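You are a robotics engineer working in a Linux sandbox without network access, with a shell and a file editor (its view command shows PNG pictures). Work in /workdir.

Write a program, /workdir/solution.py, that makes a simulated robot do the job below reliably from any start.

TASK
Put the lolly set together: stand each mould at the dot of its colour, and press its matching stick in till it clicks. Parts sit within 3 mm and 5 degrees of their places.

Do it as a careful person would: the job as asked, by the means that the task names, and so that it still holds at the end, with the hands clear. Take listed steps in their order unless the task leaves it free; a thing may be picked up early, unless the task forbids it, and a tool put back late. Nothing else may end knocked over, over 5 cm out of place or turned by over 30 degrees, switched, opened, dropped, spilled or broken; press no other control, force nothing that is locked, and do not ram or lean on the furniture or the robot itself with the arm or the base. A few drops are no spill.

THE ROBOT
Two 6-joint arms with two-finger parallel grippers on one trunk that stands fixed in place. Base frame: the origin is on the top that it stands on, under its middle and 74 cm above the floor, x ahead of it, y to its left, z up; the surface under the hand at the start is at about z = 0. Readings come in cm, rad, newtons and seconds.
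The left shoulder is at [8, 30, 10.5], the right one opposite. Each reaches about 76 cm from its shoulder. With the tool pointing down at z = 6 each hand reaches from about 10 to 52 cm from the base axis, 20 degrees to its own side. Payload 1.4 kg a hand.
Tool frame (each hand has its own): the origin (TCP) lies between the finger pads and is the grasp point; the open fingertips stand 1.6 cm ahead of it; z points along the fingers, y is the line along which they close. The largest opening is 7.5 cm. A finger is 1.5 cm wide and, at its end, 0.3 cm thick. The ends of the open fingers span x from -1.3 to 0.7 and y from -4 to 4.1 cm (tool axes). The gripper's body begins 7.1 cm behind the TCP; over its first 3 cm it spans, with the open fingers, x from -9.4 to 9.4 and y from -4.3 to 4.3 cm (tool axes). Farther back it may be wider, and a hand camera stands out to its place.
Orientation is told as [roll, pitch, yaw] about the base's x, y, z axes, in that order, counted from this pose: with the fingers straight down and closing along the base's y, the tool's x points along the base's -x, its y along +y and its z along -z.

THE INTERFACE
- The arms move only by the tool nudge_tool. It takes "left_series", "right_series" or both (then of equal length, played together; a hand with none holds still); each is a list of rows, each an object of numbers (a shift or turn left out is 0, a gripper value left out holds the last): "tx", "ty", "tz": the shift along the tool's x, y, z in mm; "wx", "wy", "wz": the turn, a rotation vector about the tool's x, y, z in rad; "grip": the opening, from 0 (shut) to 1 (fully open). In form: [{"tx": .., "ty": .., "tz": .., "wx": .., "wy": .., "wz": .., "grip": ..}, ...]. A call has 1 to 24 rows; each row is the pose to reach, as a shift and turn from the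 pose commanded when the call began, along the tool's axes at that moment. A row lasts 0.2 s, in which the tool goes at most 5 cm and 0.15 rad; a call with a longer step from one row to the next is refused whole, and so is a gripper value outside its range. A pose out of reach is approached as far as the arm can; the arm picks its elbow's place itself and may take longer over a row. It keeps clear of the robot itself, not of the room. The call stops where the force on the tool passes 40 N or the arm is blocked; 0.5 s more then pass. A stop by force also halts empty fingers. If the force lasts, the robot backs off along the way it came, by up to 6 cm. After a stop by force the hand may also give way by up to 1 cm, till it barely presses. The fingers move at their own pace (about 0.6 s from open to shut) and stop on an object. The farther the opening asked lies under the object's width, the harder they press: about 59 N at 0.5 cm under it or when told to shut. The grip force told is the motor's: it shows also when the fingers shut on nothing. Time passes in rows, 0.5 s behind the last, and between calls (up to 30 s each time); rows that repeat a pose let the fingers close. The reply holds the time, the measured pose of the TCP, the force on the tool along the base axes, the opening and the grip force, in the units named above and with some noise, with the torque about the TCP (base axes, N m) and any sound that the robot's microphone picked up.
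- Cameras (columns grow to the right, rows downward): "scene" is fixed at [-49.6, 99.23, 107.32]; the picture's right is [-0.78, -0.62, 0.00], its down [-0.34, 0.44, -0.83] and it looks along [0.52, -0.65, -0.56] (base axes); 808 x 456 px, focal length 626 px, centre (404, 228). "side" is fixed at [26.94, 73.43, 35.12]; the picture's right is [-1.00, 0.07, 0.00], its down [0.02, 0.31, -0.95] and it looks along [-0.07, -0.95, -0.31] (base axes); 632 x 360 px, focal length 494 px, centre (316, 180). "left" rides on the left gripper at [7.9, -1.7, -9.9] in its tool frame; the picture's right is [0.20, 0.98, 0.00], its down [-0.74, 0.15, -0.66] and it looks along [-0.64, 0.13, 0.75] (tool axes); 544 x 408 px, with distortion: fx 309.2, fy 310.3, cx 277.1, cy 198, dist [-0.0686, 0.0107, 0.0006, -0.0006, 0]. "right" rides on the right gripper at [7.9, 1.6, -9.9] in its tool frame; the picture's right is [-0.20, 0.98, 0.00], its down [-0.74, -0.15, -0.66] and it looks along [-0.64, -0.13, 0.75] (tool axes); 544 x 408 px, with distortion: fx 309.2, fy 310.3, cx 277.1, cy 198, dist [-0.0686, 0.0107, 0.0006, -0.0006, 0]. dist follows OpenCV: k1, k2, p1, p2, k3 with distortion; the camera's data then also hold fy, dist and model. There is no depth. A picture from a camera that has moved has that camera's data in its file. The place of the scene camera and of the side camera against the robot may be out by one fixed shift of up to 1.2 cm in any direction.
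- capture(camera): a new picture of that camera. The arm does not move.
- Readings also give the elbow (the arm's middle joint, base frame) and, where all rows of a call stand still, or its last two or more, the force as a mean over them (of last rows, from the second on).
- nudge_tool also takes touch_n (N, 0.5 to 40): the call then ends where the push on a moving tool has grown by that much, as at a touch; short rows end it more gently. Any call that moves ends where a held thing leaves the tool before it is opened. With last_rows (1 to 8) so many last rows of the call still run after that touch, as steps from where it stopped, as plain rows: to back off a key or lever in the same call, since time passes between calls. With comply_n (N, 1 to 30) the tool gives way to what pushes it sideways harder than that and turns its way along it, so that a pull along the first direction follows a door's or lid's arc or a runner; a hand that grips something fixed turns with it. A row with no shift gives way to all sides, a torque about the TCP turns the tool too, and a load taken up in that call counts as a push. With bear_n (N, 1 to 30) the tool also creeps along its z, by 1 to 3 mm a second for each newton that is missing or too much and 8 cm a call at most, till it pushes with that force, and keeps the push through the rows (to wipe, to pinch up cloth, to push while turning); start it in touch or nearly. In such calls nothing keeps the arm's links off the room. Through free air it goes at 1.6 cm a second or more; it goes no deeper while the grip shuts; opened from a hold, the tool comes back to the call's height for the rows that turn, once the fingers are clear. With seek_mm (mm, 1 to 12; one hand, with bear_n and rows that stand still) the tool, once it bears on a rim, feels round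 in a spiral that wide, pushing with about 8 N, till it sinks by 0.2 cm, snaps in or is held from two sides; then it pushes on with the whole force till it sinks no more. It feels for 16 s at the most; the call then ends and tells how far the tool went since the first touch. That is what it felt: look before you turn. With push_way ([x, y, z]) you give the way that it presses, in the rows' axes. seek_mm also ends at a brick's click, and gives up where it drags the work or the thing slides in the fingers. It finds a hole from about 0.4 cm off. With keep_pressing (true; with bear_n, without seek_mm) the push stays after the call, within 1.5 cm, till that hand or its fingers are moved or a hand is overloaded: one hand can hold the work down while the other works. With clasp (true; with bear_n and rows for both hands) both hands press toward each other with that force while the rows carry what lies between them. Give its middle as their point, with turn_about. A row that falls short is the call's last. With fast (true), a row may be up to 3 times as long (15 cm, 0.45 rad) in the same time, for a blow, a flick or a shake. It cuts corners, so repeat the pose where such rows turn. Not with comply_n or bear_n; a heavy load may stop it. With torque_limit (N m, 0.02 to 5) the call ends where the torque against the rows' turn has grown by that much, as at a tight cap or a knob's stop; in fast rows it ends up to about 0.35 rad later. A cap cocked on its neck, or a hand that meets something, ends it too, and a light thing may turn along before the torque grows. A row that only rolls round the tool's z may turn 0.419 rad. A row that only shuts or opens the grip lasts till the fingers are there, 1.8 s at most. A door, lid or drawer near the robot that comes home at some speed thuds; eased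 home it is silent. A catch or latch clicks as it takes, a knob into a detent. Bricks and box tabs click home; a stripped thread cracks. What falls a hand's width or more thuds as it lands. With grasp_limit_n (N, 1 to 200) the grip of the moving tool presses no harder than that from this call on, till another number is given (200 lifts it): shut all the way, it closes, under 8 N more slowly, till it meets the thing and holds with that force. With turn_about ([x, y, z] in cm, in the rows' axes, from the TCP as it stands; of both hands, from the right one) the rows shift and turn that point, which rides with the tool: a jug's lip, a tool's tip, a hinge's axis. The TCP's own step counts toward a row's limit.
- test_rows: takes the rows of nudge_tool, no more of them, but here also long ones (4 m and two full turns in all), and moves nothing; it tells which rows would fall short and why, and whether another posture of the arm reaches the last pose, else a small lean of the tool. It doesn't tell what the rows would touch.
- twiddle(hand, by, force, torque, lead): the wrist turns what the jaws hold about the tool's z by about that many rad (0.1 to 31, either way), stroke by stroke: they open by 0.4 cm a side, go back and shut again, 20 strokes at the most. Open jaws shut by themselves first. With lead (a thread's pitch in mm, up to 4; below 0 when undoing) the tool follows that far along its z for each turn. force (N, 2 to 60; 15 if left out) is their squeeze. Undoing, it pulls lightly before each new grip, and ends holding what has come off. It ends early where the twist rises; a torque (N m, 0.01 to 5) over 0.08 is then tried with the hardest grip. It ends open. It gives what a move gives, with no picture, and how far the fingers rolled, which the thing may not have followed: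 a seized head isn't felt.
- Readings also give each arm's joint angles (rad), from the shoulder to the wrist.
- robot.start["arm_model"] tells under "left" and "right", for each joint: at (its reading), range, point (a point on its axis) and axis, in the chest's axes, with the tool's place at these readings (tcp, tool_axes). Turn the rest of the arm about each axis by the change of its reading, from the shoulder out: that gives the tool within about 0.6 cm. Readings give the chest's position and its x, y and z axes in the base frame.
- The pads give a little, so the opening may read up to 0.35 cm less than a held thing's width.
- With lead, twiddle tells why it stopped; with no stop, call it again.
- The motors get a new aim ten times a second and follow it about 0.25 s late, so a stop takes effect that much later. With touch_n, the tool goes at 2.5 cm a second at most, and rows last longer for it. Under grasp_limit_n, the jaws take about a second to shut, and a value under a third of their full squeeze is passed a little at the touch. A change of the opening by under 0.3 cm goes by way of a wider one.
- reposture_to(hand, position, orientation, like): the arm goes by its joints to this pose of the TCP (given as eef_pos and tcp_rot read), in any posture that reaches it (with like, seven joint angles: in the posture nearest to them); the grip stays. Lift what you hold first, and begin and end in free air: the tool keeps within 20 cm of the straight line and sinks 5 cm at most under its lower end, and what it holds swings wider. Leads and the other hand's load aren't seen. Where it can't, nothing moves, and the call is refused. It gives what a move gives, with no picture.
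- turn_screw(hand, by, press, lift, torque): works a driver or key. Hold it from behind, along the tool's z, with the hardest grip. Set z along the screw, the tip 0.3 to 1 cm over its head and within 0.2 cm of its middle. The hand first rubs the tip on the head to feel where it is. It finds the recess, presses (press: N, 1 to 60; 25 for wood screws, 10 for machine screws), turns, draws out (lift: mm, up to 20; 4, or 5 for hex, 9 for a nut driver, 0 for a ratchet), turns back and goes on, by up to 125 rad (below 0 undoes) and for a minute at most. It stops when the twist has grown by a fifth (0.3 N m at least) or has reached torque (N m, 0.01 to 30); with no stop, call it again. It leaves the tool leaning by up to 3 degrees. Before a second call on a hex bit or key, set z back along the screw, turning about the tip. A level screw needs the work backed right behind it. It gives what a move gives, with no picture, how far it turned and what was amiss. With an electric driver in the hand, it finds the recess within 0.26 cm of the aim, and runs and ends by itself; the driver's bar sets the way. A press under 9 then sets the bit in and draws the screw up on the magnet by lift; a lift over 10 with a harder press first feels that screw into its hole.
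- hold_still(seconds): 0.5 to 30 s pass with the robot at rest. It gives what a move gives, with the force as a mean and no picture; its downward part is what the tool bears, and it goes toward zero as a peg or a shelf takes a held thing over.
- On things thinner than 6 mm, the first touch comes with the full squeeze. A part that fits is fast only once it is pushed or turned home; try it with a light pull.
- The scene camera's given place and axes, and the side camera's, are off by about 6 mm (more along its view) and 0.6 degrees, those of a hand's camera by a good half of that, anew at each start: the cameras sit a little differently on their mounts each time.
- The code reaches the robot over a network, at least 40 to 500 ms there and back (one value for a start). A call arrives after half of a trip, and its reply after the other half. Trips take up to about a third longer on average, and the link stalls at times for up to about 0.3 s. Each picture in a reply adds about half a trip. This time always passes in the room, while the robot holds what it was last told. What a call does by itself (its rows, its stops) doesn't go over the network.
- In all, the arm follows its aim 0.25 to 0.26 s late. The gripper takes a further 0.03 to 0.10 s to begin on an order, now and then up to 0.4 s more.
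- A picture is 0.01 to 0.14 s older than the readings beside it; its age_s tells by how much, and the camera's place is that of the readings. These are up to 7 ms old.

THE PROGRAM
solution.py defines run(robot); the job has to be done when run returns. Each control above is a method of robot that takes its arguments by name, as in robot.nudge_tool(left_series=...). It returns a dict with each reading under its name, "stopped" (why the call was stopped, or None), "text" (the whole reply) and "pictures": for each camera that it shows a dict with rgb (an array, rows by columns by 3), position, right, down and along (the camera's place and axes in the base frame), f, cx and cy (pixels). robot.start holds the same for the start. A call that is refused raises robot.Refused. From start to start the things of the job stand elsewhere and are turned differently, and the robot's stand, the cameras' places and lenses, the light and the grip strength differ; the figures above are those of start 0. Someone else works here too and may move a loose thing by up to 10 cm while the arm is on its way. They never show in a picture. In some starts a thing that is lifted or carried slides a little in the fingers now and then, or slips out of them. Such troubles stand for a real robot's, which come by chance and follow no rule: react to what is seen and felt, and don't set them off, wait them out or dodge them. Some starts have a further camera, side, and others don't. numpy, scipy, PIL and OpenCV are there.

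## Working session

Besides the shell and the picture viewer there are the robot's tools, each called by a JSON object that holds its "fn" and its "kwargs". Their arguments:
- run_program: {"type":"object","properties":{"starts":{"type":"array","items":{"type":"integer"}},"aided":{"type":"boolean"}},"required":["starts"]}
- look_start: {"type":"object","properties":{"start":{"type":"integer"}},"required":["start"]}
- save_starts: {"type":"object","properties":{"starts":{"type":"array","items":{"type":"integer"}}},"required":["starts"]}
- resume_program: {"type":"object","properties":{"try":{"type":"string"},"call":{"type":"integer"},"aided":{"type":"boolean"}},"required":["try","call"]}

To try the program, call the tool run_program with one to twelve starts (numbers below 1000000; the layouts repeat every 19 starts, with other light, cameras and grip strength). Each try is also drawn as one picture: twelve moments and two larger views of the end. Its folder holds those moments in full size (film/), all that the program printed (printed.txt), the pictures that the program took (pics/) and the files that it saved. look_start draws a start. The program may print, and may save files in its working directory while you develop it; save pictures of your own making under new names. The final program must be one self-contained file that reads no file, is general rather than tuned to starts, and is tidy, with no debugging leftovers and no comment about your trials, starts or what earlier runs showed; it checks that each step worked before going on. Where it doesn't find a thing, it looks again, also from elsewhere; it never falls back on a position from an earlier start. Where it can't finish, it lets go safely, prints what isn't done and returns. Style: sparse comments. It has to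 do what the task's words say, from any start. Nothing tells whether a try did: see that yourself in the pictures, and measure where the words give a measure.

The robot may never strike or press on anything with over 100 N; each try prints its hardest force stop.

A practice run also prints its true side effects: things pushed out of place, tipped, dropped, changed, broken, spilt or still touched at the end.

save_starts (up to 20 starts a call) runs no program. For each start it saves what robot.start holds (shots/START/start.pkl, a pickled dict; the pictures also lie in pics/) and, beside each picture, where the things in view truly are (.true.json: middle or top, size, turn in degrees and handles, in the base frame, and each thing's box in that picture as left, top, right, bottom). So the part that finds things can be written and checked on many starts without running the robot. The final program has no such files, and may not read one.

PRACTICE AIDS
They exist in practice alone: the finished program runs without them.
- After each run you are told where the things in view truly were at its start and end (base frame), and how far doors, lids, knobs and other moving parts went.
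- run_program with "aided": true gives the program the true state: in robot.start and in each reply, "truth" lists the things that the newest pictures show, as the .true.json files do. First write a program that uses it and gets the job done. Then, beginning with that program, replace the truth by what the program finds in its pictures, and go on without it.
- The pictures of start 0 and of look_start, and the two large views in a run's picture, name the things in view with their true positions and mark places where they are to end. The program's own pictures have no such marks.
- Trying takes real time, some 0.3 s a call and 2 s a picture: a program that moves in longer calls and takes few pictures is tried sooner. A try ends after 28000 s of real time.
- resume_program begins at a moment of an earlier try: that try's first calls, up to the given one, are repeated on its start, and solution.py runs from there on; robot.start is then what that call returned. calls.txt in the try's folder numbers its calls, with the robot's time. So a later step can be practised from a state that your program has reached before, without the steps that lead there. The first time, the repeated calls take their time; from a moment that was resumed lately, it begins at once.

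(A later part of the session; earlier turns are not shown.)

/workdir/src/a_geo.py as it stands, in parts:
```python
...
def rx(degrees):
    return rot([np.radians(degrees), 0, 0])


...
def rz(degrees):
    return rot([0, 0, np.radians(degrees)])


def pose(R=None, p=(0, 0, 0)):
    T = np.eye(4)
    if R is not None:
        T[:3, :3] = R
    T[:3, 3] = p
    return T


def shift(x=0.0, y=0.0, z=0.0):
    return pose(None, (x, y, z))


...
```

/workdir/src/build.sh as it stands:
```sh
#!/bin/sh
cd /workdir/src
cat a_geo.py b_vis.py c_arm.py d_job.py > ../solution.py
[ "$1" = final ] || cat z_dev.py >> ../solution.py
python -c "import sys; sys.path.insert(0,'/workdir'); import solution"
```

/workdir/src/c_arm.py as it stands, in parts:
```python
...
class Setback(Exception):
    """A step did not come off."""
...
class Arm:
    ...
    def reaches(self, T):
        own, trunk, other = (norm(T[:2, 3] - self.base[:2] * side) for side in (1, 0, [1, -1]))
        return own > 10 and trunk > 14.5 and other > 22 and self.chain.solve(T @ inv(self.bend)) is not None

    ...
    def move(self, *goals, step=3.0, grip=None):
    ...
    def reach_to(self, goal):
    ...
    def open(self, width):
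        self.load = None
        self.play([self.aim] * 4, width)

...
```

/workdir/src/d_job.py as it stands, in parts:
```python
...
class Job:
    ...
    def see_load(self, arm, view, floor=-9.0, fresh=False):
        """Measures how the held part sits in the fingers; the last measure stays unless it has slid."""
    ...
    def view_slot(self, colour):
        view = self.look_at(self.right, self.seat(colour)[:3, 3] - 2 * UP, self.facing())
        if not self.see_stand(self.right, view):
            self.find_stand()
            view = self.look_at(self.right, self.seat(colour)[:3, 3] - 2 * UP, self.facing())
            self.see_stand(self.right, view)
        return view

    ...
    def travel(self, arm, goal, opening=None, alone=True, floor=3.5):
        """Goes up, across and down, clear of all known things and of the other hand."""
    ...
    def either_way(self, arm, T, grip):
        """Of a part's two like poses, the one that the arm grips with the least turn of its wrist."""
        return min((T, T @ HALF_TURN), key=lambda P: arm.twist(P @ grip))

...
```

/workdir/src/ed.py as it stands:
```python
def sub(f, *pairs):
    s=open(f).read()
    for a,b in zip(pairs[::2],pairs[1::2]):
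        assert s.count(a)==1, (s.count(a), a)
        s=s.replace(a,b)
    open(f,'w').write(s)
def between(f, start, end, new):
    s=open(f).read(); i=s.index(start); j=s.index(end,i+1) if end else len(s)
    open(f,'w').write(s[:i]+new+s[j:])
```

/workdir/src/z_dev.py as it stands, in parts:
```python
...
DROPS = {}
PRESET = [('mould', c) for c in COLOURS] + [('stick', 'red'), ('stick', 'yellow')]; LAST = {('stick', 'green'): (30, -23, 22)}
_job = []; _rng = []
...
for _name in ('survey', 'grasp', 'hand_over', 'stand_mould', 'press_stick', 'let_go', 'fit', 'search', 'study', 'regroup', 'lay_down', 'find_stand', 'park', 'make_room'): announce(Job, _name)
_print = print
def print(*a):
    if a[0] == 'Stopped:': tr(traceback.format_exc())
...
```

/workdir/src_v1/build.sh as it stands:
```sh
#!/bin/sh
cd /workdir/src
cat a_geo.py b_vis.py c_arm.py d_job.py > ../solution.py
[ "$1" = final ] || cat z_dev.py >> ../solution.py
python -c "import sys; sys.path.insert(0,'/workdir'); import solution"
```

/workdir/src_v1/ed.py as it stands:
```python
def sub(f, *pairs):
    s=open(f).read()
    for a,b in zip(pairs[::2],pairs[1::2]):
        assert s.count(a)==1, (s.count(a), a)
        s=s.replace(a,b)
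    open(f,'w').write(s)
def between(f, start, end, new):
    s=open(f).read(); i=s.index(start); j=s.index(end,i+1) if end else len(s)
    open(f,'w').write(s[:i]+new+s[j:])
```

```bash
cd /workdir; awk -v a=1 -v b=115 '{n=$1; sub("#","",n); n+=0} n>=a && n<=b' runs/024_start109/trace.txt | cut -c1-160 | grep -v " n=2 " | sed -n 20,175p
```

```text
  #10 r n=16 at [ 33.77 -44.02  18.15] off [-0.24  0.05  0.15] [-0.29 -0.39  0.3 ] F [-1.5  2.1 -0.8] w 7.52 
  #11 find red stick: none
  #11 find red stick: none
  #11 find yellow stick: none
  #11 find yellow stick: none
  #11 find green stick: none
  #11 find blue stick 0.94 mid [ 41.73 -48.97   8.25] zaxis [0.   0.02 1.  ] xhead -178.4 
  #12 r n=6 at [ 39.75 -44.    18.4 ] off [-0.24 -0.21  0.4 ] [-0.07 -0.79 -0.76] F [-3.4  0.8 -1.8] w 7.52 
  #13 find red stick: none
  #13 find red stick: none
  #13 find yellow stick: none
  #13 find yellow stick: none
  #13 find green stick: none
  #13 find blue stick 0.95 mid [ 41.7  -48.39   8.34] zaxis [-0.    0.03  1.  ] xhead -177.8 
#13 t=450.9 == fit ['stick', 'green']
#13 t=450.9 == search ['stick', 'green']
  #14 r n=21 at [ 25.54 -23.82  18.14] off [0.23 0.03 0.14] [ 0.47 -0.53 -0.75] F [ 1.8 -0.3  1.4] w 7.52 
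  #15 stand [0.38, 0.72] [ 38.66 -20.21  -0.03] 8.2 bend [ 2.51 -0.27 -0.22] 
  #15 find green mould 0.04 mid [ 37.62 -22.88   3.02] zaxis [0.01 0.01 1.  ] xhead 7.4 
#15 t=455.9 == study ['right', 'stick', 'green']
  #16 r n=9 at [ 23.   -19.46  18.19] off [0.27 0.03 0.19] [ 0.27 -0.46 -0.12] F [ 1.  -0.9  0.7] w 7.52 
  #17 stand [0.78, 0.85] [ 38.47 -20.     0.1 ] 7.4 bend [ 1.   -1.58 -0.27] 
  #17 find green mould 0.07 mid [ 41.03 -22.31  10.16] zaxis [0.02 0.03 1.  ] xhead 7.2 
  #18 r n=19 at [ 22.66 -24.71  18.15] off [0.14 0.03 0.15] [ 0.41 -0.54 -0.62] F [1.  1.  0.9] w 7.52 
  #19 stand [0.25, 0.88] [ 38.52 -20.45  -0.23] 8.6 bend [ 1.53  1.89 -0.71] 
  #19 find green mould 0.03 mid [ 37.39 -23.35   2.95] zaxis [ 0.03 -0.05  1.  ] xhead 10.9 
  #20 r n=11 at [ 21.85 -22.56  17.94] off [-0.04 -0.29 -0.06] [-0.02 -0.25  0.1 ] F [ 0.3 -0.8  0.1] w 7.52 
  #21 stand [0.65] [ 37.77 -20.43  -1.14] 8.1 bend [ 1.07  4.05 -0.65] 
  #21 find green mould 0.03 mid [ 36.68 -23.08   1.81] zaxis [0.13 0.02 0.99] xhead 7.4 
  #21 find green stick 0.87 mid [ 26.02 -19.93   1.43] zaxis [-0.22  0.95 -0.2 ] xhead -166.9 
#21 t=466.5 == grasp ['stick', 'green']
  #21 PLAN 2.2 right at [-0.    0.49 -3.5 ] z [ 0.   -0.9   0.44] y [1. 0. 0.] open 3.8
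  #22 r n=15 at [ 27.11 -24.05  10.1 ] off [ 0.13 -0.12  0.34] [-0.16 -0.99 -0.64] F [0.1 0.2 0.2] w 3.79 
  #23 find green stick 0.85 mid [ 26.11 -20.39   1.05] zaxis [-0.22  0.94 -0.25] xhead -167.1 
  #23 PLAN 2.2 right at [ 0.    0.48 -3.53] z [ 0.   -0.87  0.49] y [ 1.  0. -0.] open 3.8
  #24 r n=4 at [ 27.32 -24.44   6.39] off [ 0.25 -0.1   0.29] [-0.   -0.63 -0.36] F [0.8 1.2 1. ] w 3.79 
  #26 find green stick 0.68 mid [ 26.01 -20.08   0.98] zaxis [-0.22  0.94 -0.25] xhead -166.7 
  #27 r n=4 at [ 27.19 -24.2    2.86] off [ 0.24 -0.16  0.34] [ 0.08 -0.74 -0.28] F [-0.8  0.5  1.4] w 3.79 
  #29 find green stick 0.66 mid [ 25.59 -19.73   0.87] zaxis [-0.29  0.93 -0.23] xhead -163.1 
  #33 find green stick 0.55 mid [ 25.38 -19.73   0.92] zaxis [-0.31  0.93 -0.21] xhead -162.0 
  #34 r n=5 at [ 26.83 -23.57   2.35] off [ 0.   -0.12  0.11] [ 0.33 -0.35 -0.14] F [-2.4 -0.4 -0.2] w 1.24 
  #35 r n=4 at [ 26.78 -23.55   4.01] off [-0.05 -0.1  -0.23] [ 0.18  0.16 -0.17] F [-0.1 -0.7 -1.5] w 1.24 
  #36 r n=4 at [ 26.82 -23.55   6.37] off [-0.06 -0.08 -0.21] [ 0.14  0.32 -0.16] F [ 0.6  0.  -1. ] w 1.24 
  #37 r n=4 at [ 26.81 -23.54   8.85] off [-0.08 -0.05 -0.21] [ 0.12  0.37 -0.09] F [-0.1  0.3 -1.1] w 1.24 
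  #38 load 0.95 px 2618 tool in part [ 0.01  0.24 -2.96] lean 59.7
#38 t=489.4 == lay_down ['right']
  #40 r n=37 at [19.15  0.09  7.21] off [0.15 0.09 0.52] [ 0.9  -0.32 -0.22] F [ 0.4 -0.3  1.4] w 1.24 
  #41 r n=4 at [19.22  0.13  3.25] off [0.22 0.13 0.46] [ 0.98 -0.24 -0.28] F [-0.6  0.   1.6] w 1.24 
#44 t=502.8 == let_go ['right']
  #45 r n=4 at [19.   -0.09  2.65] off [ 0.23 -0.24 -0.04] [-0.3  -0.06 -0.5 ] F [-0.7 -1.1 -1.4] w 7.5 
  #46 r n=4 at [19.08 -0.36  6.72] off [ 0.08 -0.27 -0.43] [-0.47  0.07 -0.02] F [-0.1  0.8 -1.9] w 7.5 
#46 t=506.0 == grasp ['stick', 'green']
  #46 PLAN 0.0 left at [ 0.    0.48 -3.53] z [ 0.   -0.87  0.5 ] y [ 1.  0. -0.] open 3.8
#46 t=506.0 == park ['right']
  #47 r n=23 at [ 22.29 -34.15  18.19] off [ 0.29 -0.15  0.19] [-0.09 -0.83 -0.38] F [0.8 0.3 0.1] w 7.5 
  #48 l n=21 at [18.64  0.75  9.91] off [-0.04  0.47 -0.11] [0.59 0.69 0.09] F [-0.2  3.2 -1.5] w 3.8 
  #49 find green stick 0.87 mid [21.56 -3.27  1.55] zaxis [ 0.7  -0.68 -0.22] xhead 46.4 
  #49 PLAN 0.0 left at [ 0.    0.49 -3.51] z [ 0.   -0.89  0.46] y [1. 0. 0.] open 3.8
  #50 l n=4 at [18.82 -0.3   6.69] off [0.13 0.04 0.24] [-0.06 -0.12  0.02] F [0.3 0.2 0.8] w 3.8 
  #52 find green stick 0.85 mid [21.66 -3.31  1.47] zaxis [ 0.7  -0.68 -0.21] xhead 46.3 
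  #53 l n=4 at [18.81 -0.47  3.2 ] off [ 0.1  -0.03  0.35] [-0.21 -0.05  0.27] F [-1.  -0.3  0.6] w 3.8 
  #55 find green stick 0.70 mid [21.66 -3.51  1.5 ] zaxis [ 0.68 -0.71 -0.2 ] xhead 44.2 
  #56 l n=5 at [18.73 -0.44  2.83] off [ 0.11 -0.03  0.33] [-0.41 -0.18  0.44] F [0.  0.9 0.9] w 1.19 
  #57 l n=3 at [18.58  0.01  3.77] off [-0.04  0.42 -0.73] [1.25 0.54 0.46] F [ 0.1 -0.8 -1.4] w 1.19 
  #58 l n=5 at [18.75 -0.64  7.05] off [-0.02  0.22 -0.51] [0.94 0.44 0.35] F [ 0.1 -0.1 -1.5] w 1.19 
  #59 l n=4 at [18.72 -0.36  9.3 ] off [-0.03  0.3  -0.54] [0.9  0.4  0.29] F [-0.1  1.3 -0.5] w 1.19 
  #60 load 1.00 px 2443 tool in part [-0.02  0.42 -3.46] lean 63.5
#60 t=528.1 == hand_over []
  #61 l n=15 at [24.06  2.2  15.11] off [ 0.08  0.12 -0.25] [1.05 0.64 0.62] F [ 0.7 -1.3  1.1] w 1.19 
  #62 load 0.98 px 2443 tool in part [-0.02  0.42 -3.46] lean 63.5
  #63 r n=21 at [ 19.75 -10.16  23.01] off [ 0.19 -0.12  0.15] [-0.02 -0.62 -0.26] F [ 0.5 -0.6  1.5] w 4.81 
  #65 r n=5 at [22.15 -6.35 20.62] off [ 0.3  -0.16  0.37] [ 0.07 -1.17 -0.5 ] F [-0.4  0.6  1.8] w 4.81 
  #68 r n=4 at [23.8  -3.04 18.18] off [-0.03 -0.29  0.11] [-0.14 -0.4  -0.09] F [ 0.4 -0.6 -1. ] w 4.81 
  #73 r n=5 at [24.25 -2.88 18.19] off [ 0.04 -0.08 -0.18] [-0.27  0.01 -0.3 ] F [-0.5  0.9 -0.2] w 1.11 
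  #74 l n=4 at [24.05  2.18 15.14] off [ 0.07  0.1  -0.22] [0.83 0.36 0.55] F [ 0.3 -0.7 -0.3] w 7.45 
  #75 l n=4 at [23.91  8.33 15.74] off [-0.08 -0.06 -0.6 ] [1.06 0.67 0.51] F [-0.2 -1.6 -1.7] w 7.45 
  #76 load 0.69 px 5827 tool in part [0.01 0.04 2.7 ] lean 15.7
#76 t=549.8 == park ['left']
  #77 l n=19 at [23.82 31.85 17.97] off [-0.18 -0.15 -0.03] [-0.02  0.08 -0.14] F [-0.6 -0.4 -1.6] w 7.45 
#77 t=554.4 == press_stick []
  #78 r n=19 at [ 30.89 -23.79  23.13] off [-0.17 -0.07  0.13] [ 0.36 -0.57 -0.45] F [-0.5  0.6 -2.5] w 1.1 
  #79 stand [0.82, 0.83] [ 38.75 -19.76  -0.02] 8.1 bend [ 1.98 -0.57 -1.04] 
  #79 load 1.00 px 5827 tool in part [0.01 0.04 2.7 ] lean 15.7
  #80 r n=7 at [ 38.77 -22.45  20.43] off [-0.35 -0.16  0.4 ] [ 0.47 -0.41 -0.47] F [-2.4 -0.2 -1.9] w 1.1 
  #81 stand [0.66] [ 38.8  -19.45   0.02] 8.2 bend [ 2.3  -1.01 -1.14] 
  #81 load 0.90 px 5827 tool in part [0.01 0.04 2.7 ] lean 15.7
  #81 MEASURE [-0.42 -0.4   8.06] [ 0.07 -0.91 -0.56] tip [-0.33 -0.4   2.31]
  #82 r n=3 at [ 39.49 -22.12  19.69] off [-0.03 -0.3   0.81] [ 0.52 -0.92 -0.42] F [-0.9  0.   0.3] w 1.1 
  #83 stand [0.62] [ 38.72 -19.28   0.01] 8.5 bend [ 2.37 -1.04 -1.16] 
  #83 load 0.85 px 5827 tool in part [0.01 0.04 2.7 ] lean 15.7
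  #83 MEASURE [ 0.36 -0.37  7.33] [-0.1  -0.53 -0.31] tip [ 0.41 -0.38  1.58]
  #85 stand [0.65] [ 38.64 -19.4    0.05] 8.7 bend [ 2.79 -0.78 -1.27] 
  #85 load 0.84 px 5827 tool in part [0.01 0.04 2.7 ] lean 15.7
  #85 MEASURE [0.19 0.04 6.42] [-0.62  0.7   0.03] tip [ 0.12 -0.02  0.67]
  #86 r n=3 at [ 39.06 -21.93  16.43] off [ 0.13 -0.31  0.02] [-0.36  0.22 -0.29] F [2.4 0.4 1.7] w 1.1 
  #87 stand [0.49, 0.59] [ 38.67 -19.26   0.05] 7.7 bend [ 2.11 -1.14 -1.1 ] 
  #87 load 0.89 px 5827 tool in part [0.01 0.04 2.7 ] lean 15.7
  #87 MEASURE [-0.01 -0.13  4.03] [0.18 0.45 0.87] tip [-0.05 -0.11 -1.72]
  #89 stand [0.56, 0.55] [ 38.63 -19.2    0.08] 7.6 bend [ 2.06 -1.05 -1.08] 
  #89 load 0.92 px 5827 tool in part [0.01 0.04 2.7 ] lean 15.7
  #89 MEASURE [-0.04 -0.06  3.13] [ 0.45 -0.09  0.23] tip [-0.03 -0.01 -2.62]
  #90 r n=3 at [ 39.04 -21.63  14.72] off [ 0.11 -0.23  0.27] [ 0.19 -0.04  0.21] F [ 0.1 -0.3  0.1] w 1.1 
  #91 stand [0.54, 0.48] [ 38.64 -19.2    0.04] 8.0 bend [ 2.07 -1.11 -1.08] 
  #91 load 0.96 px 5827 tool in part [0.01 0.04 2.7 ] lean 15.7
  #91 MEASURE [0.06 0.1  2.33] [ 0.1  -0.21 -0.03] tip [ 0.08  0.11 -3.42]
  #93 stand [0.53, 0.55] [ 38.64 -19.28   0.06] 8.3 bend [ 2.4  -1.12 -1.17] 
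  #93 load 0.98 px 5827 tool in part [0.01 0.04 2.7 ] lean 15.7
  #93 MEASURE [-0.02  0.14  1.16] [-0.23  0.07 -0.4 ] tip [-0.03  0.11 -4.59]
  #95 stand [0.58, 0.61] [ 38.64 -19.37   0.04] 8.3 bend [ 2.45 -1.25 -1.19] 
  #95 load 0.98 px 5827 tool in part [0.01 0.04 2.7 ] lean 15.7
  #95 MEASURE [-0.02  0.14  1.16] [-0.28  0.06 -0.47] tip [-0.02  0.12 -4.59]
  #97 stand [0.58, 0.52] [ 38.64 -19.45   0.06] 8.4 bend [ 2.68 -0.94 -1.25] 
  #97 load 1.00 px 5827 tool in part [0.01 0.04 2.7 ] lean 15.7
  #97 MEASURE [-0.01  0.1   1.17] [-0.57  0.26 -0.09] tip [-0.03  0.04 -4.58]
  #99 stand [0.63, 0.6] [ 38.65 -19.44   0.06] 8.4 bend [ 2.74 -0.91 -1.26] 
  #99 load 1.00 px 5827 tool in part [0.01 0.04 2.7 ] lean 15.7
  #99 MEASURE [ 0.07 -0.12  1.21] [0.03 0.16 0.03] tip [ 0.05 -0.12 -4.54]
  #101 stand [0.59, 0.6] [ 38.64 -19.35   0.09] 8.3 bend [ 2.61 -1.04 -1.23] 
  #101 load 1.00 px 5827 tool in part [0.01 0.04 2.7 ] lean 15.7
  #101 MEASURE [ 0.02 -0.14  1.06] [ 0.15 -0.37  0.14] tip [ 0.06 -0.13 -4.69]
  #103 stand [0.55, 0.58] [ 38.64 -19.25   0.06] 8.4 bend [ 2.52 -1.14 -1.2 ] 
  #103 load 1.00 px 5827 tool in part [0.01 0.04 2.7 ] lean 15.7
  #103 MEASURE [ 0.01 -0.14  1.06] [ 0.25 -0.48  0.16] tip [ 0.06 -0.12 -4.69]
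  #105 stand [0.56, 0.48] [ 38.57 -19.33   0.06] 8.8 bend [ 2.97 -0.79 -1.32] 
  #105 load 1.00 px 5827 tool in part [0.01 0.04 2.7 ] lean 15.7
  #105 MEASURE [-0.    0.06  0.48] [-0.21  0.11 -0.6 ] tip [-0.02  0.04 -5.27]
  #107 stand NOT SEEN [0.44, 0.39]
#107 PRINT Trying again: the stand is not seen
#107 t=578.5 == regroup []
#107 t=578.5 == let_go ['right']
  #108 r n=4 at [ 38.99 -21.81  12.16] off [ 0.12 -0.22  0.43] [ 0.12 -0.59 -0.56] F [1.1 0.5 1.6] w 2.99 
  #109 r n=5 at [ 38.91 -21.97  16.98] off [-0.08 -0.16  0.32] [ 0.14 -0.68 -0.21] F [-1.  -0.2 -0.5] w 2.99 
  #110 r n=4 at [ 38.92 -21.97  16.98] off [-0.07 -0.16  0.32] [ 0.14 -0.68 -0.21] F [-0.8 -0.7 -0.1] w 7.46 
#110 t=583.8 == grasp ['stick', 'green']
  #110 PLAN 0.0 right at [0.  0.  2.9] z [ 0.26  0.   -0.97] y [0. 1. 0.] open 3.8
  #111 r n=4 at [ 38.9  -22.    19.74] off [-0.09 -0.17  0.38] [-0.03 -1.07 -0.05] F [-2.1 -0.4 -0.9] w 3.75 
  #112 find green stick: none
  #112 find green stick 0.18 mid [ 49.28 -24.72   8.68] zaxis [0.01 0.03 1.  ] xhead 141.9 
#112 PRINT Trying again: the green stick is not where it was
#112 t=585.2 == regroup []
  #113 r n=4 at [ 38.9  -21.99  19.75] off [-0.09 -0.16  0.39] [ 0.13 -0.99 -0.12] F [-1.6  0.4 -0.4] w 7.5 
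#113 t=587.1 == search ['stick', 'green']
  #114 r n=5 at [ 36.95 -22.48  18.39] off [-0.05 -0.18  0.39] [ 0.16 -0.96 -0.33] F [-1.7  0.  -0.4] w 7.5 
  #115 stand [0.69, 0.69] [ 38.64 -19.48  -0.02] 8.0 bend [ 1.75 -0.63 -1.15] 
  #115 SEATED False stick 0.24 [ 0.01  0.2  -0.18] [-0.1   0.78 -4.67] as stick 0.24 0.48
```

View /workdir/runs/024_start109/film.png

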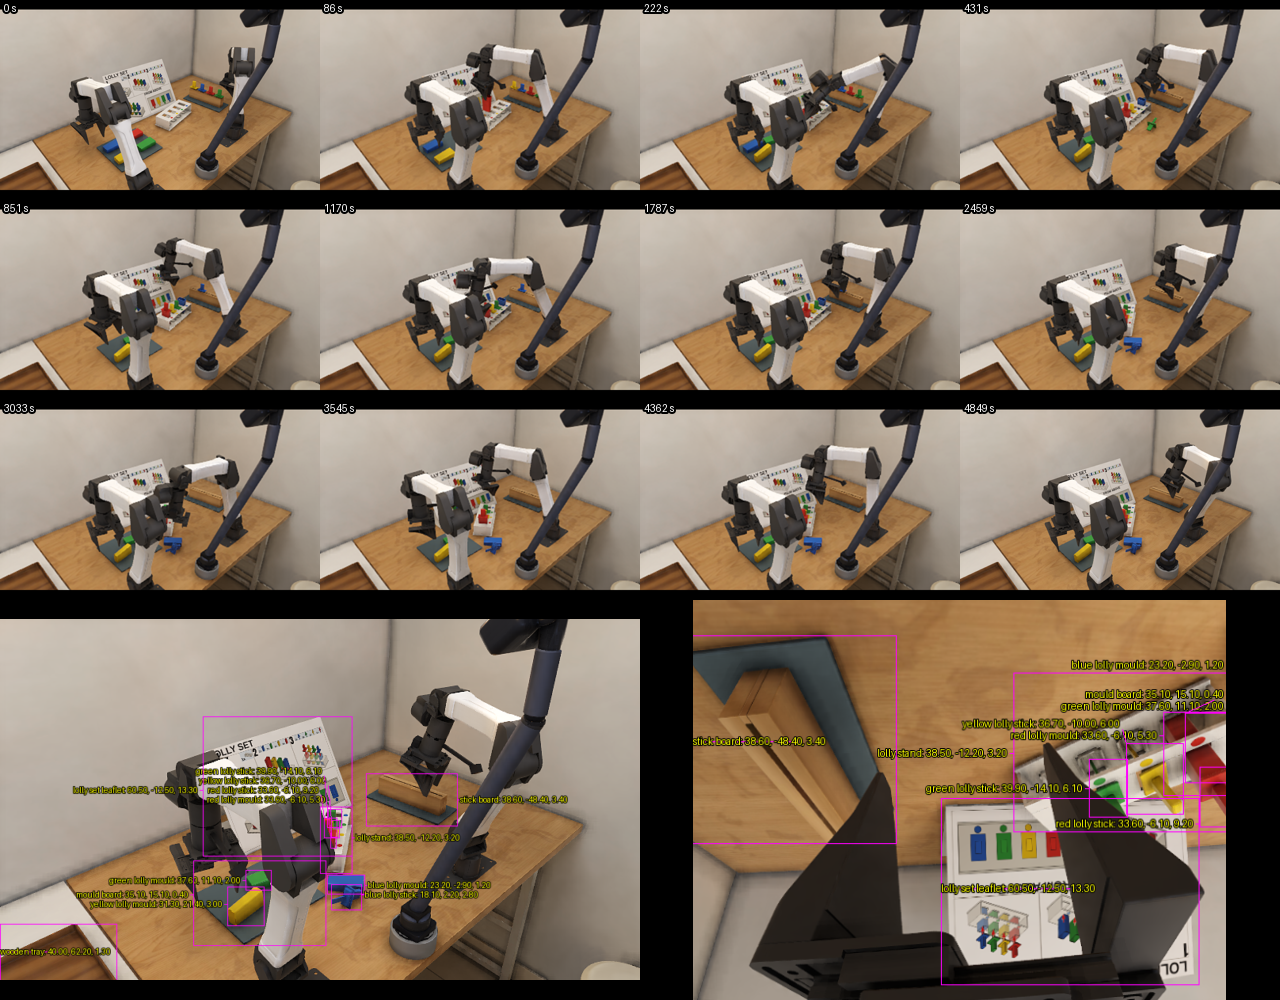

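```bash
cd /workdir/src; python - <<'E'
from ed import *
between('z_dev.py', "PRESET = [", "\n_job", "PRESET = []; LAST = {}; SABOTAGE = [2]")
sub('z_dev.py', "_print = print\n", """_ps = Job.press_stick; _sab = set()
def _sabotage(s):
    arm = s.right; kind, colour, held = arm.load
    if not SABOTAGE[0] or colour in _sab: return _ps(s)
    SABOTAGE[0] -= 1; _sab.add(colour)
    rng = np.random.default_rng(int(abs(arm.pose[0, 3]) * 1e4))
    s.see_load(arm, s.view_slot(colour))
    for _ in range(40):
        y, sg, gap = rng.uniform(-9, 9), rng.choice([-1, 1]), rng.uniform(2.0, 3.0)
        T = s.stand @ pose(rz(rng.uniform(-8, 8)) @ rx(sg * 30), [-4.5 - gap, y, 0.3]) @ shift(z=5.75)
        G = s.either_way(arm, T, inv(held)) @ inv(held)
        if arm.reaches(G) and arm.reaches(shift(z=6) @ G): break
    else: return _ps(s)
    out = -s.stand[:3, 0] * 1.5
    s.travel(arm, shift(*out) @ shift(z=6) @ G); arm.reach_to(shift(*out) @ G); arm.reach_to(G)
    arm.open(7.0); arm.dropped_at = arm.pose[:3, 3]
    arm.move(shift(*out) @ shift(z=6) @ G)
    raise Setback(f'SABOTAGE {colour} y {y:.1f} gap {gap:.1f}')
Job.press_stick = _sabotage
_print = print
""")
E
./build.sh
```

```text
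(no output)
```

{"fn": "run_program", "kwargs": {"starts": [64,65,66,67,68,69], "aided": true}}

```text
start 64: the program ran to its end; ended at 916 s after 618 calls; force stops 0; side effects: none; picture: runs/025_start64/film.png
truly, at the start (base frame, cm): lolly stand middle [36.1, -13.8, 3.2], turned -96.0 degrees; red lolly mould middle [39.6, 9.5, 2.0], turned -91.0 degrees; yellow lolly mould middle [29.8, 22.0, 2.0], turned -91.0 degrees; green lolly mould middle [29.6, 9.6, 2.0], turned -91.0 degrees; blue lolly mould middle [39.8, 21.9, 2.0], turned -91.0 degrees; red lolly stick middle [33.2, -48.9, 7.0], turned -74.0 degrees; yellow lolly stick middle [45.1, -45.4, 7.0], turned -74.0 degrees; green lolly stick middle [27.2, -50.6, 7.0], turned -74.0 degrees; blue lolly stick middle [39.1, -47.1, 7.0], turned -74.0 degrees; mould board middle [34.7, 15.7, 0.4], turned -91.0 degrees; stick board middle [36.1, -48.0, 3.4], turned -74.0 degrees; wooden tray middle [40.0, 62.2, 1.3], turned -90.0 degrees; folded green t-shirt middle [11.6, 60.8, 3.0], turned -89.0 degrees; folded green t-shirt middle [12.1, 61.3, 1.0], turned -91.0 degrees
truly, at the end (base frame, cm): lolly stand middle [36.1, -13.8, 3.2], turned -96.0 degrees; red lolly mould middle [37.0, -6.0, 5.3], turned -96.0 degrees; yellow lolly mould middle [36.4, -11.2, 5.3], turned -96.0 degrees; green lolly mould middle [35.8, -16.3, 5.3], turned -96.0 degrees; blue lolly mould middle [35.2, -21.5, 5.3], turned -96.0 degrees; red lolly stick middle [37.0, -6.0, 9.2], turned -96.0 degrees; yellow lolly stick middle [36.5, -11.2, 9.2], turned -97.0 degrees; green lolly stick middle [35.8, -16.4, 9.2], turned -96.0 degrees; blue lolly stick middle [35.2, -21.5, 9.2], turned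 -96.0 degrees; stick board middle [36.1, -47.9, 3.4], turned -74.0 degrees; mould board middle [34.7, 15.7, 0.4], turned -91.0 degrees; folded green t-shirt middle [11.6, 60.8, 3.0], turned -89.0 degrees; folded green t-shirt middle [12.1, 61.3, 1.0], turned -91.0 degrees; wooden tray middle [40.0, 62.2, 1.3], turned -90.0 degrees; lolly set leaflet middle [61.8, -15.4, 13.3], turned -88.0 degrees
#284 Trying again: SABOTAGE red y -7.1 gap 2.8
#413 Trying again: SABOTAGE yellow y -1.6 gap 2.6
#449 Trying again: the yellow stick is not where it was
#618 The lolly set is together.
#618 calls 618 cpu 76

start 65: the program ran to its end; ended at 877 s after 585 calls; force stops 0; side effects: none; picture: runs/025_start65/film.png
truly, at the start (base frame, cm): lolly stand middle [32.9, -13.4, 3.2], turned -87.0 degrees; red lolly mould middle [39.2, 8.8, 2.0], turned -93.0 degrees; yellow lolly mould middle [29.9, 21.7, 2.0], turned -93.0 degrees; green lolly mould middle [29.3, 9.3, 2.0], turned -93.0 degrees; blue lolly mould middle [39.9, 21.2, 2.0], turned -93.0 degrees; red lolly stick middle [34.0, -45.0, 7.0], turned -77.0 degrees; yellow lolly stick middle [46.1, -42.2, 7.0], turned -77.0 degrees; green lolly stick middle [28.0, -46.4, 7.0], turned -77.0 degrees; blue lolly stick middle [40.1, -43.6, 7.0], turned -77.0 degrees; mould board middle [34.6, 15.2, 0.4], turned -93.0 degrees; stick board middle [37.1, -44.3, 3.4], turned -77.0 degrees; wooden tray middle [40.0, 62.2, 1.3], turned -90.0 degrees; folded green t-shirt middle [11.6, 60.8, 3.0], turned -89.0 degrees; folded green t-shirt middle [12.1, 61.3, 1.0], turned -91.0 degrees
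truly, at the end (base frame, cm): lolly stand middle [32.9, -13.4, 3.2], turned -87.0 degrees; red lolly mould middle [32.5, -5.5, 5.3], turned -87.0 degrees; yellow lolly mould middle [32.6, -10.8, 5.3], turned -87.0 degrees; green lolly mould middle [32.9, -15.9, 5.3], turned -87.0 degrees; blue lolly mould middle [33.2, -21.1, 5.3], turned -87.0 degrees; red lolly stick middle [32.5, -5.5, 9.2], turned -87.0 degrees; yellow lolly stick middle [32.7, -10.8, 9.2], turned -87.0 degrees; green lolly stick middle [32.9, -15.9, 9.2], turned -87.0 degrees; blue lolly stick middle [33.2, -21.1, 9.1], turned -87.0 degrees; stick board middle [37.1, -44.3, 3.4], turned -77.0 degrees; mould board middle [34.6, 15.2, 0.4], turned -93.0 degrees; folded green t-shirt middle [11.6, 60.8, 3.0], turned -89.0 degrees; folded green t-shirt middle [12.1, 61.3, 1.0], turned -91.0 degrees; wooden tray middle [40.0, 62.2, 1.3], turned -90.0 degrees
#265 Trying again: SABOTAGE red y -0.6 gap 2.9
#394 Trying again: SABOTAGE yellow y -7.9 gap 2.1
#585 The lolly set is together.
#585 calls 585 cpu 76

start 66: the program ran to its end; ended at 804 s after 553 calls; force stops 0; side effects: none; picture: runs/025_start66/film.png
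truly, at the start (base frame, cm): lolly stand middle [37.4, -20.2, 3.2], turned -125.0 degrees; red lolly mould middle [42.7, 8.3, 2.0], turned -93.0 degrees; yellow lolly mould middle [33.3, 21.2, 2.0], turned -93.0 degrees; green lolly mould middle [32.7, 8.8, 2.0], turned -93.0 degrees; blue lolly mould middle [43.3, 20.7, 2.0], turned -93.0 degrees; red lolly stick middle [34.4, -47.9, 7.0], turned -105.0 degrees; yellow lolly stick middle [46.4, -51.0, 7.0], turned -105.0 degrees; green lolly stick middle [28.4, -46.3, 7.0], turned -105.0 degrees; blue lolly stick middle [40.4, -49.5, 7.0], turned -105.0 degrees; mould board middle [38.0, 14.8, 0.4], turned -93.0 degrees; stick board middle [37.4, -48.7, 3.4], turned -105.0 degrees; wooden tray middle [40.0, 62.2, 1.3], turned -90.0 degrees; folded green t-shirt middle [11.6, 60.8, 3.0], turned -89.0 degrees
truly, at the end (base frame, cm): lolly stand middle [37.5, -20.2, 3.2], turned -125.0 degrees; red lolly mould middle [41.9, -13.7, 5.3], turned -125.0 degrees; yellow lolly mould middle [38.9, -18.0, 5.3], turned -125.0 degrees; green lolly mould middle [36.0, -22.3, 5.3], turned -125.0 degrees; blue lolly mould middle [33.0, -26.5, 5.3], turned -125.0 degrees; red lolly stick middle [41.9, -13.7, 9.2], turned -125.0 degrees; yellow lolly stick middle [23.8, -27.3, 1.7], turned 37.0 degrees; green lolly stick middle [36.0, -22.3, 9.1], turned -125.0 degrees; blue lolly stick middle [33.0, -26.5, 9.1], turned -125.0 degrees; stick board middle [37.4, -48.7, 3.4], turned -105.0 degrees; mould board middle [38.0, 14.8, 0.4], turned -93.0 degrees; folded green t-shirt middle [11.6, 60.8, 3.0], turned -89.0 degrees; wooden tray middle [40.0, 62.2, 1.3], turned -90.0 degrees; lolly set leaflet middle [61.2, -13.7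, 13.3], turned -90.0 degrees
#258 Trying again: SABOTAGE red y -8.2 gap 2.8
#396 Trying again: SABOTAGE yellow y -7.7 gap 2.5
#456 Trying again: the right hand did not arrive
#459 Trying again: the right hand did not arrive
#460 Trying again: the right hand did not arrive
#461 Trying again: the right hand did not arrive
#462 Trying again: the right hand did not arrive
#465 Trying again: the right hand did not arrive
#466 Trying again: the right hand did not arrive
#542 Trying again: the right hand did not arrive
#545 Trying again: the right hand did not arrive
#546 Trying again: the right hand did not arrive
#547 Trying again: the right hand did not arrive
#548 Trying again: the right hand did not arrive
#549 Trying again: the right hand did not arrive
#550 Trying again: the right hand did not arrive
#551 Trying again: the right hand did not arrive
#553 Not in place: yellow stick
#553 calls 553 cpu 76

start 67: the program ran to its end; ended at 784 s after 555 calls; force stops 0; side effects: none; picture: runs/025_start67/film.png
truly, at the start (base frame, cm): lolly stand middle [36.9, -19.4, 3.2], turned -70.0 degrees; red lolly mould middle [42.0, 8.9, 2.0], turned -91.0 degrees; yellow lolly mould middle [32.3, 21.6, 2.0], turned -91.0 degrees; green lolly mould middle [32.0, 9.2, 2.0], turned -91.0 degrees; blue lolly mould middle [42.3, 21.3, 2.0], turned -91.0 degrees; red lolly stick middle [33.7, -45.6, 7.0], turned -81.0 degrees; yellow lolly stick middle [45.9, -43.6, 7.0], turned -81.0 degrees; green lolly stick middle [27.5, -46.5, 7.0], turned -81.0 degrees; blue lolly stick middle [39.8, -44.6, 7.0], turned -81.0 degrees; mould board middle [37.1, 15.3, 0.4], turned -91.0 degrees; stick board middle [36.7, -45.1, 3.4], turned -81.0 degrees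; wooden tray middle [40.0, 62.2, 1.3], turned -90.0 degrees; folded green t-shirt middle [11.6, 60.8, 3.0], turned -89.0 degrees; folded green t-shirt middle [12.1, 61.3, 1.0], turned -91.0 degrees
truly, at the end (base frame, cm): lolly stand middle [36.9, -19.4, 3.2], turned -70.0 degrees; red lolly mould middle [34.3, -12.0, 5.3], turned -70.0 degrees; yellow lolly mould middle [36.1, -16.9, 5.3], turned -70.0 degrees; green lolly mould middle [37.8, -21.8, 5.3], turned -70.0 degrees; blue lolly mould middle [39.5, -26.7, 5.3], turned -70.0 degrees; red lolly stick middle [34.4, -12.0, 9.2], turned -71.0 degrees; yellow lolly stick middle [36.1, -16.9, 9.2], turned -70.0 degrees; green lolly stick middle [37.8, -21.8, 9.2], turned -70.0 degrees; blue lolly stick middle [39.6, -26.7, 9.2], turned -70.0 degrees; stick board middle [36.7, -45.1, 3.4], turned -81.0 degrees; mould board middle [37.1, 15.3, 0.4], turned -91.0 degrees; folded green t-shirt middle [11.6, 60.8, 3.0], turned -89.0 degrees; folded green t-shirt middle [12.1, 61.3, 1.0], turned -91.0 degrees; wooden tray middle [40.0, 62.2, 1.3], turned -90.0 degrees
#254 Trying again: SABOTAGE red y 3.3 gap 3.0
#366 Trying again: SABOTAGE yellow y 4.0 gap 2.2
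#555 The lolly set is together.
#555 calls 555 cpu 70

start 68: the program ran to its end; ended at 1016 s after 575 calls; force stops 0; side effects: none; picture: runs/025_start68/film.png
truly, at the start (base frame, cm): lolly stand middle [34.2, -16.4, 3.2], turned -90.0 degrees; red lolly mould middle [42.9, 8.4, 2.0], turned -91.0 degrees; yellow lolly mould middle [33.2, 21.0, 2.0], turned -91.0 degrees; green lolly mould middle [32.9, 8.6, 2.0], turned -91.0 degrees; blue lolly mould middle [43.2, 20.8, 2.0], turned -91.0 degrees; red lolly stick middle [34.1, -46.3, 7.0], turned -61.0 degrees; yellow lolly stick middle [44.9, -40.3, 7.0], turned -61.0 degrees; green lolly stick middle [28.7, -49.3, 7.0], turned -61.0 degrees; blue lolly stick middle [39.5, -43.3, 7.0], turned -61.0 degrees; mould board middle [38.0, 14.7, 0.4], turned -91.0 degrees; stick board middle [36.8, -44.8, 3.4], turned -61.0 degrees; wooden tray middle [40.0, 62.2, 1.3], turned -90.0 degrees; folded green t-shirt middle [11.6, 60.8, 3.0], turned -89.0 degrees; folded green t-shirt middle [12.1, 61.3, 1.0], turned -91.0 degrees
truly, at the end (base frame, cm): lolly stand middle [34.4, -16.4, 3.2], turned -90.0 degrees; red lolly mould middle [34.3, -8.5, 5.3], turned -90.0 degrees; yellow lolly mould middle [34.4, -13.7, 5.3], turned -89.0 degrees; green lolly mould middle [34.3, -18.9, 5.3], turned -90.0 degrees; blue lolly mould middle [34.4, -24.1, 5.3], turned -90.0 degrees; red lolly stick middle [34.4, -8.5, 9.2], turned -89.0 degrees; yellow lolly stick middle [34.4, -13.7, 9.2], turned -90.0 degrees; green lolly stick middle [34.3, -18.9, 9.2], turned -90.0 degrees; blue lolly stick middle [34.4, -24.1, 9.2], turned -89.0 degrees; stick board middle [36.8, -44.8, 3.4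], turned -61.0 degrees; mould board middle [38.0, 14.7, 0.4], turned -91.0 degrees; folded green t-shirt middle [11.6, 60.8, 3.0], turned -89.0 degrees; folded green t-shirt middle [12.1, 61.3, 1.0], turned -91.0 degrees; wooden tray middle [40.0, 62.2, 1.3], turned -90.0 degrees; lolly set leaflet middle [63.1, -19.2, 13.3], turned -91.0 degrees
#273 Trying again: SABOTAGE red y -7.1 gap 2.3
#382 Trying again: SABOTAGE yellow y -2.2 gap 2.1
#575 The lolly set is together.
#575 calls 575 cpu 72

start 69: the program ran to its end; ended at 840 s after 607 calls; force stops 0; side effects: none; picture: runs/025_start69/film.png
truly, at the start (base frame, cm): lolly stand middle [38.7, -14.6, 3.2], turned -84.0 degrees; red lolly mould middle [42.9, 8.2, 2.0], turned -92.0 degrees; yellow lolly mould middle [33.4, 21.0, 2.0], turned -92.0 degrees; green lolly mould middle [32.9, 8.6, 2.0], turned -92.0 degrees; blue lolly mould middle [43.3, 20.6, 2.0], turned -92.0 degrees; red lolly stick middle [33.5, -47.3, 7.0], turned -97.0 degrees; yellow lolly stick middle [45.8, -48.9, 7.0], turned -97.0 degrees; green lolly stick middle [27.4, -46.6, 7.0], turned -97.0 degrees; blue lolly stick middle [39.7, -48.1, 7.0], turned -97.0 degrees; mould board middle [38.1, 14.6, 0.4], turned -92.0 degrees; stick board middle [36.6, -47.7, 3.4], turned -97.0 degrees; wooden tray middle [40.0, 62.2, 1.3], turned -90.0 degrees
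truly, at the end (base frame, cm): lolly stand middle [38.7, -14.6, 3.2], turned -84.0 degrees; red lolly mould middle [38.0, -6.8, 5.3], turned -84.0 degrees; yellow lolly mould middle [38.4, -12.0, 5.3], turned -85.0 degrees; green lolly mould middle [39.0, -17.2, 5.3], turned -85.0 degrees; blue lolly mould middle [39.5, -22.3, 5.3], turned -84.0 degrees; red lolly stick middle [38.0, -6.8, 9.2], turned -84.0 degrees; yellow lolly stick middle [38.5, -12.0, 9.2], turned 95.0 degrees; green lolly stick middle [39.0, -17.2, 9.2], turned -84.0 degrees; blue lolly stick middle [39.5, -22.3, 9.2], turned -84.0 degrees; stick board middle [36.6, -47.7, 3.4], turned -97.0 degrees; mould board middle [38.1, 14.6, 0.4], turned -92.0 degrees; wooden tray middle [40.0, 62.2, 1.3], turned -90.0 degrees; lolly set leaflet middle [61.9, -14.6, 13.3], turned -87.0 degrees
#289 Trying again: SABOTAGE red y 7.5 gap 2.7
#415 Trying again: SABOTAGE yellow y -4.9 gap 2.6
#607 The lolly set is together.
#607 calls 607 cpu 78
```

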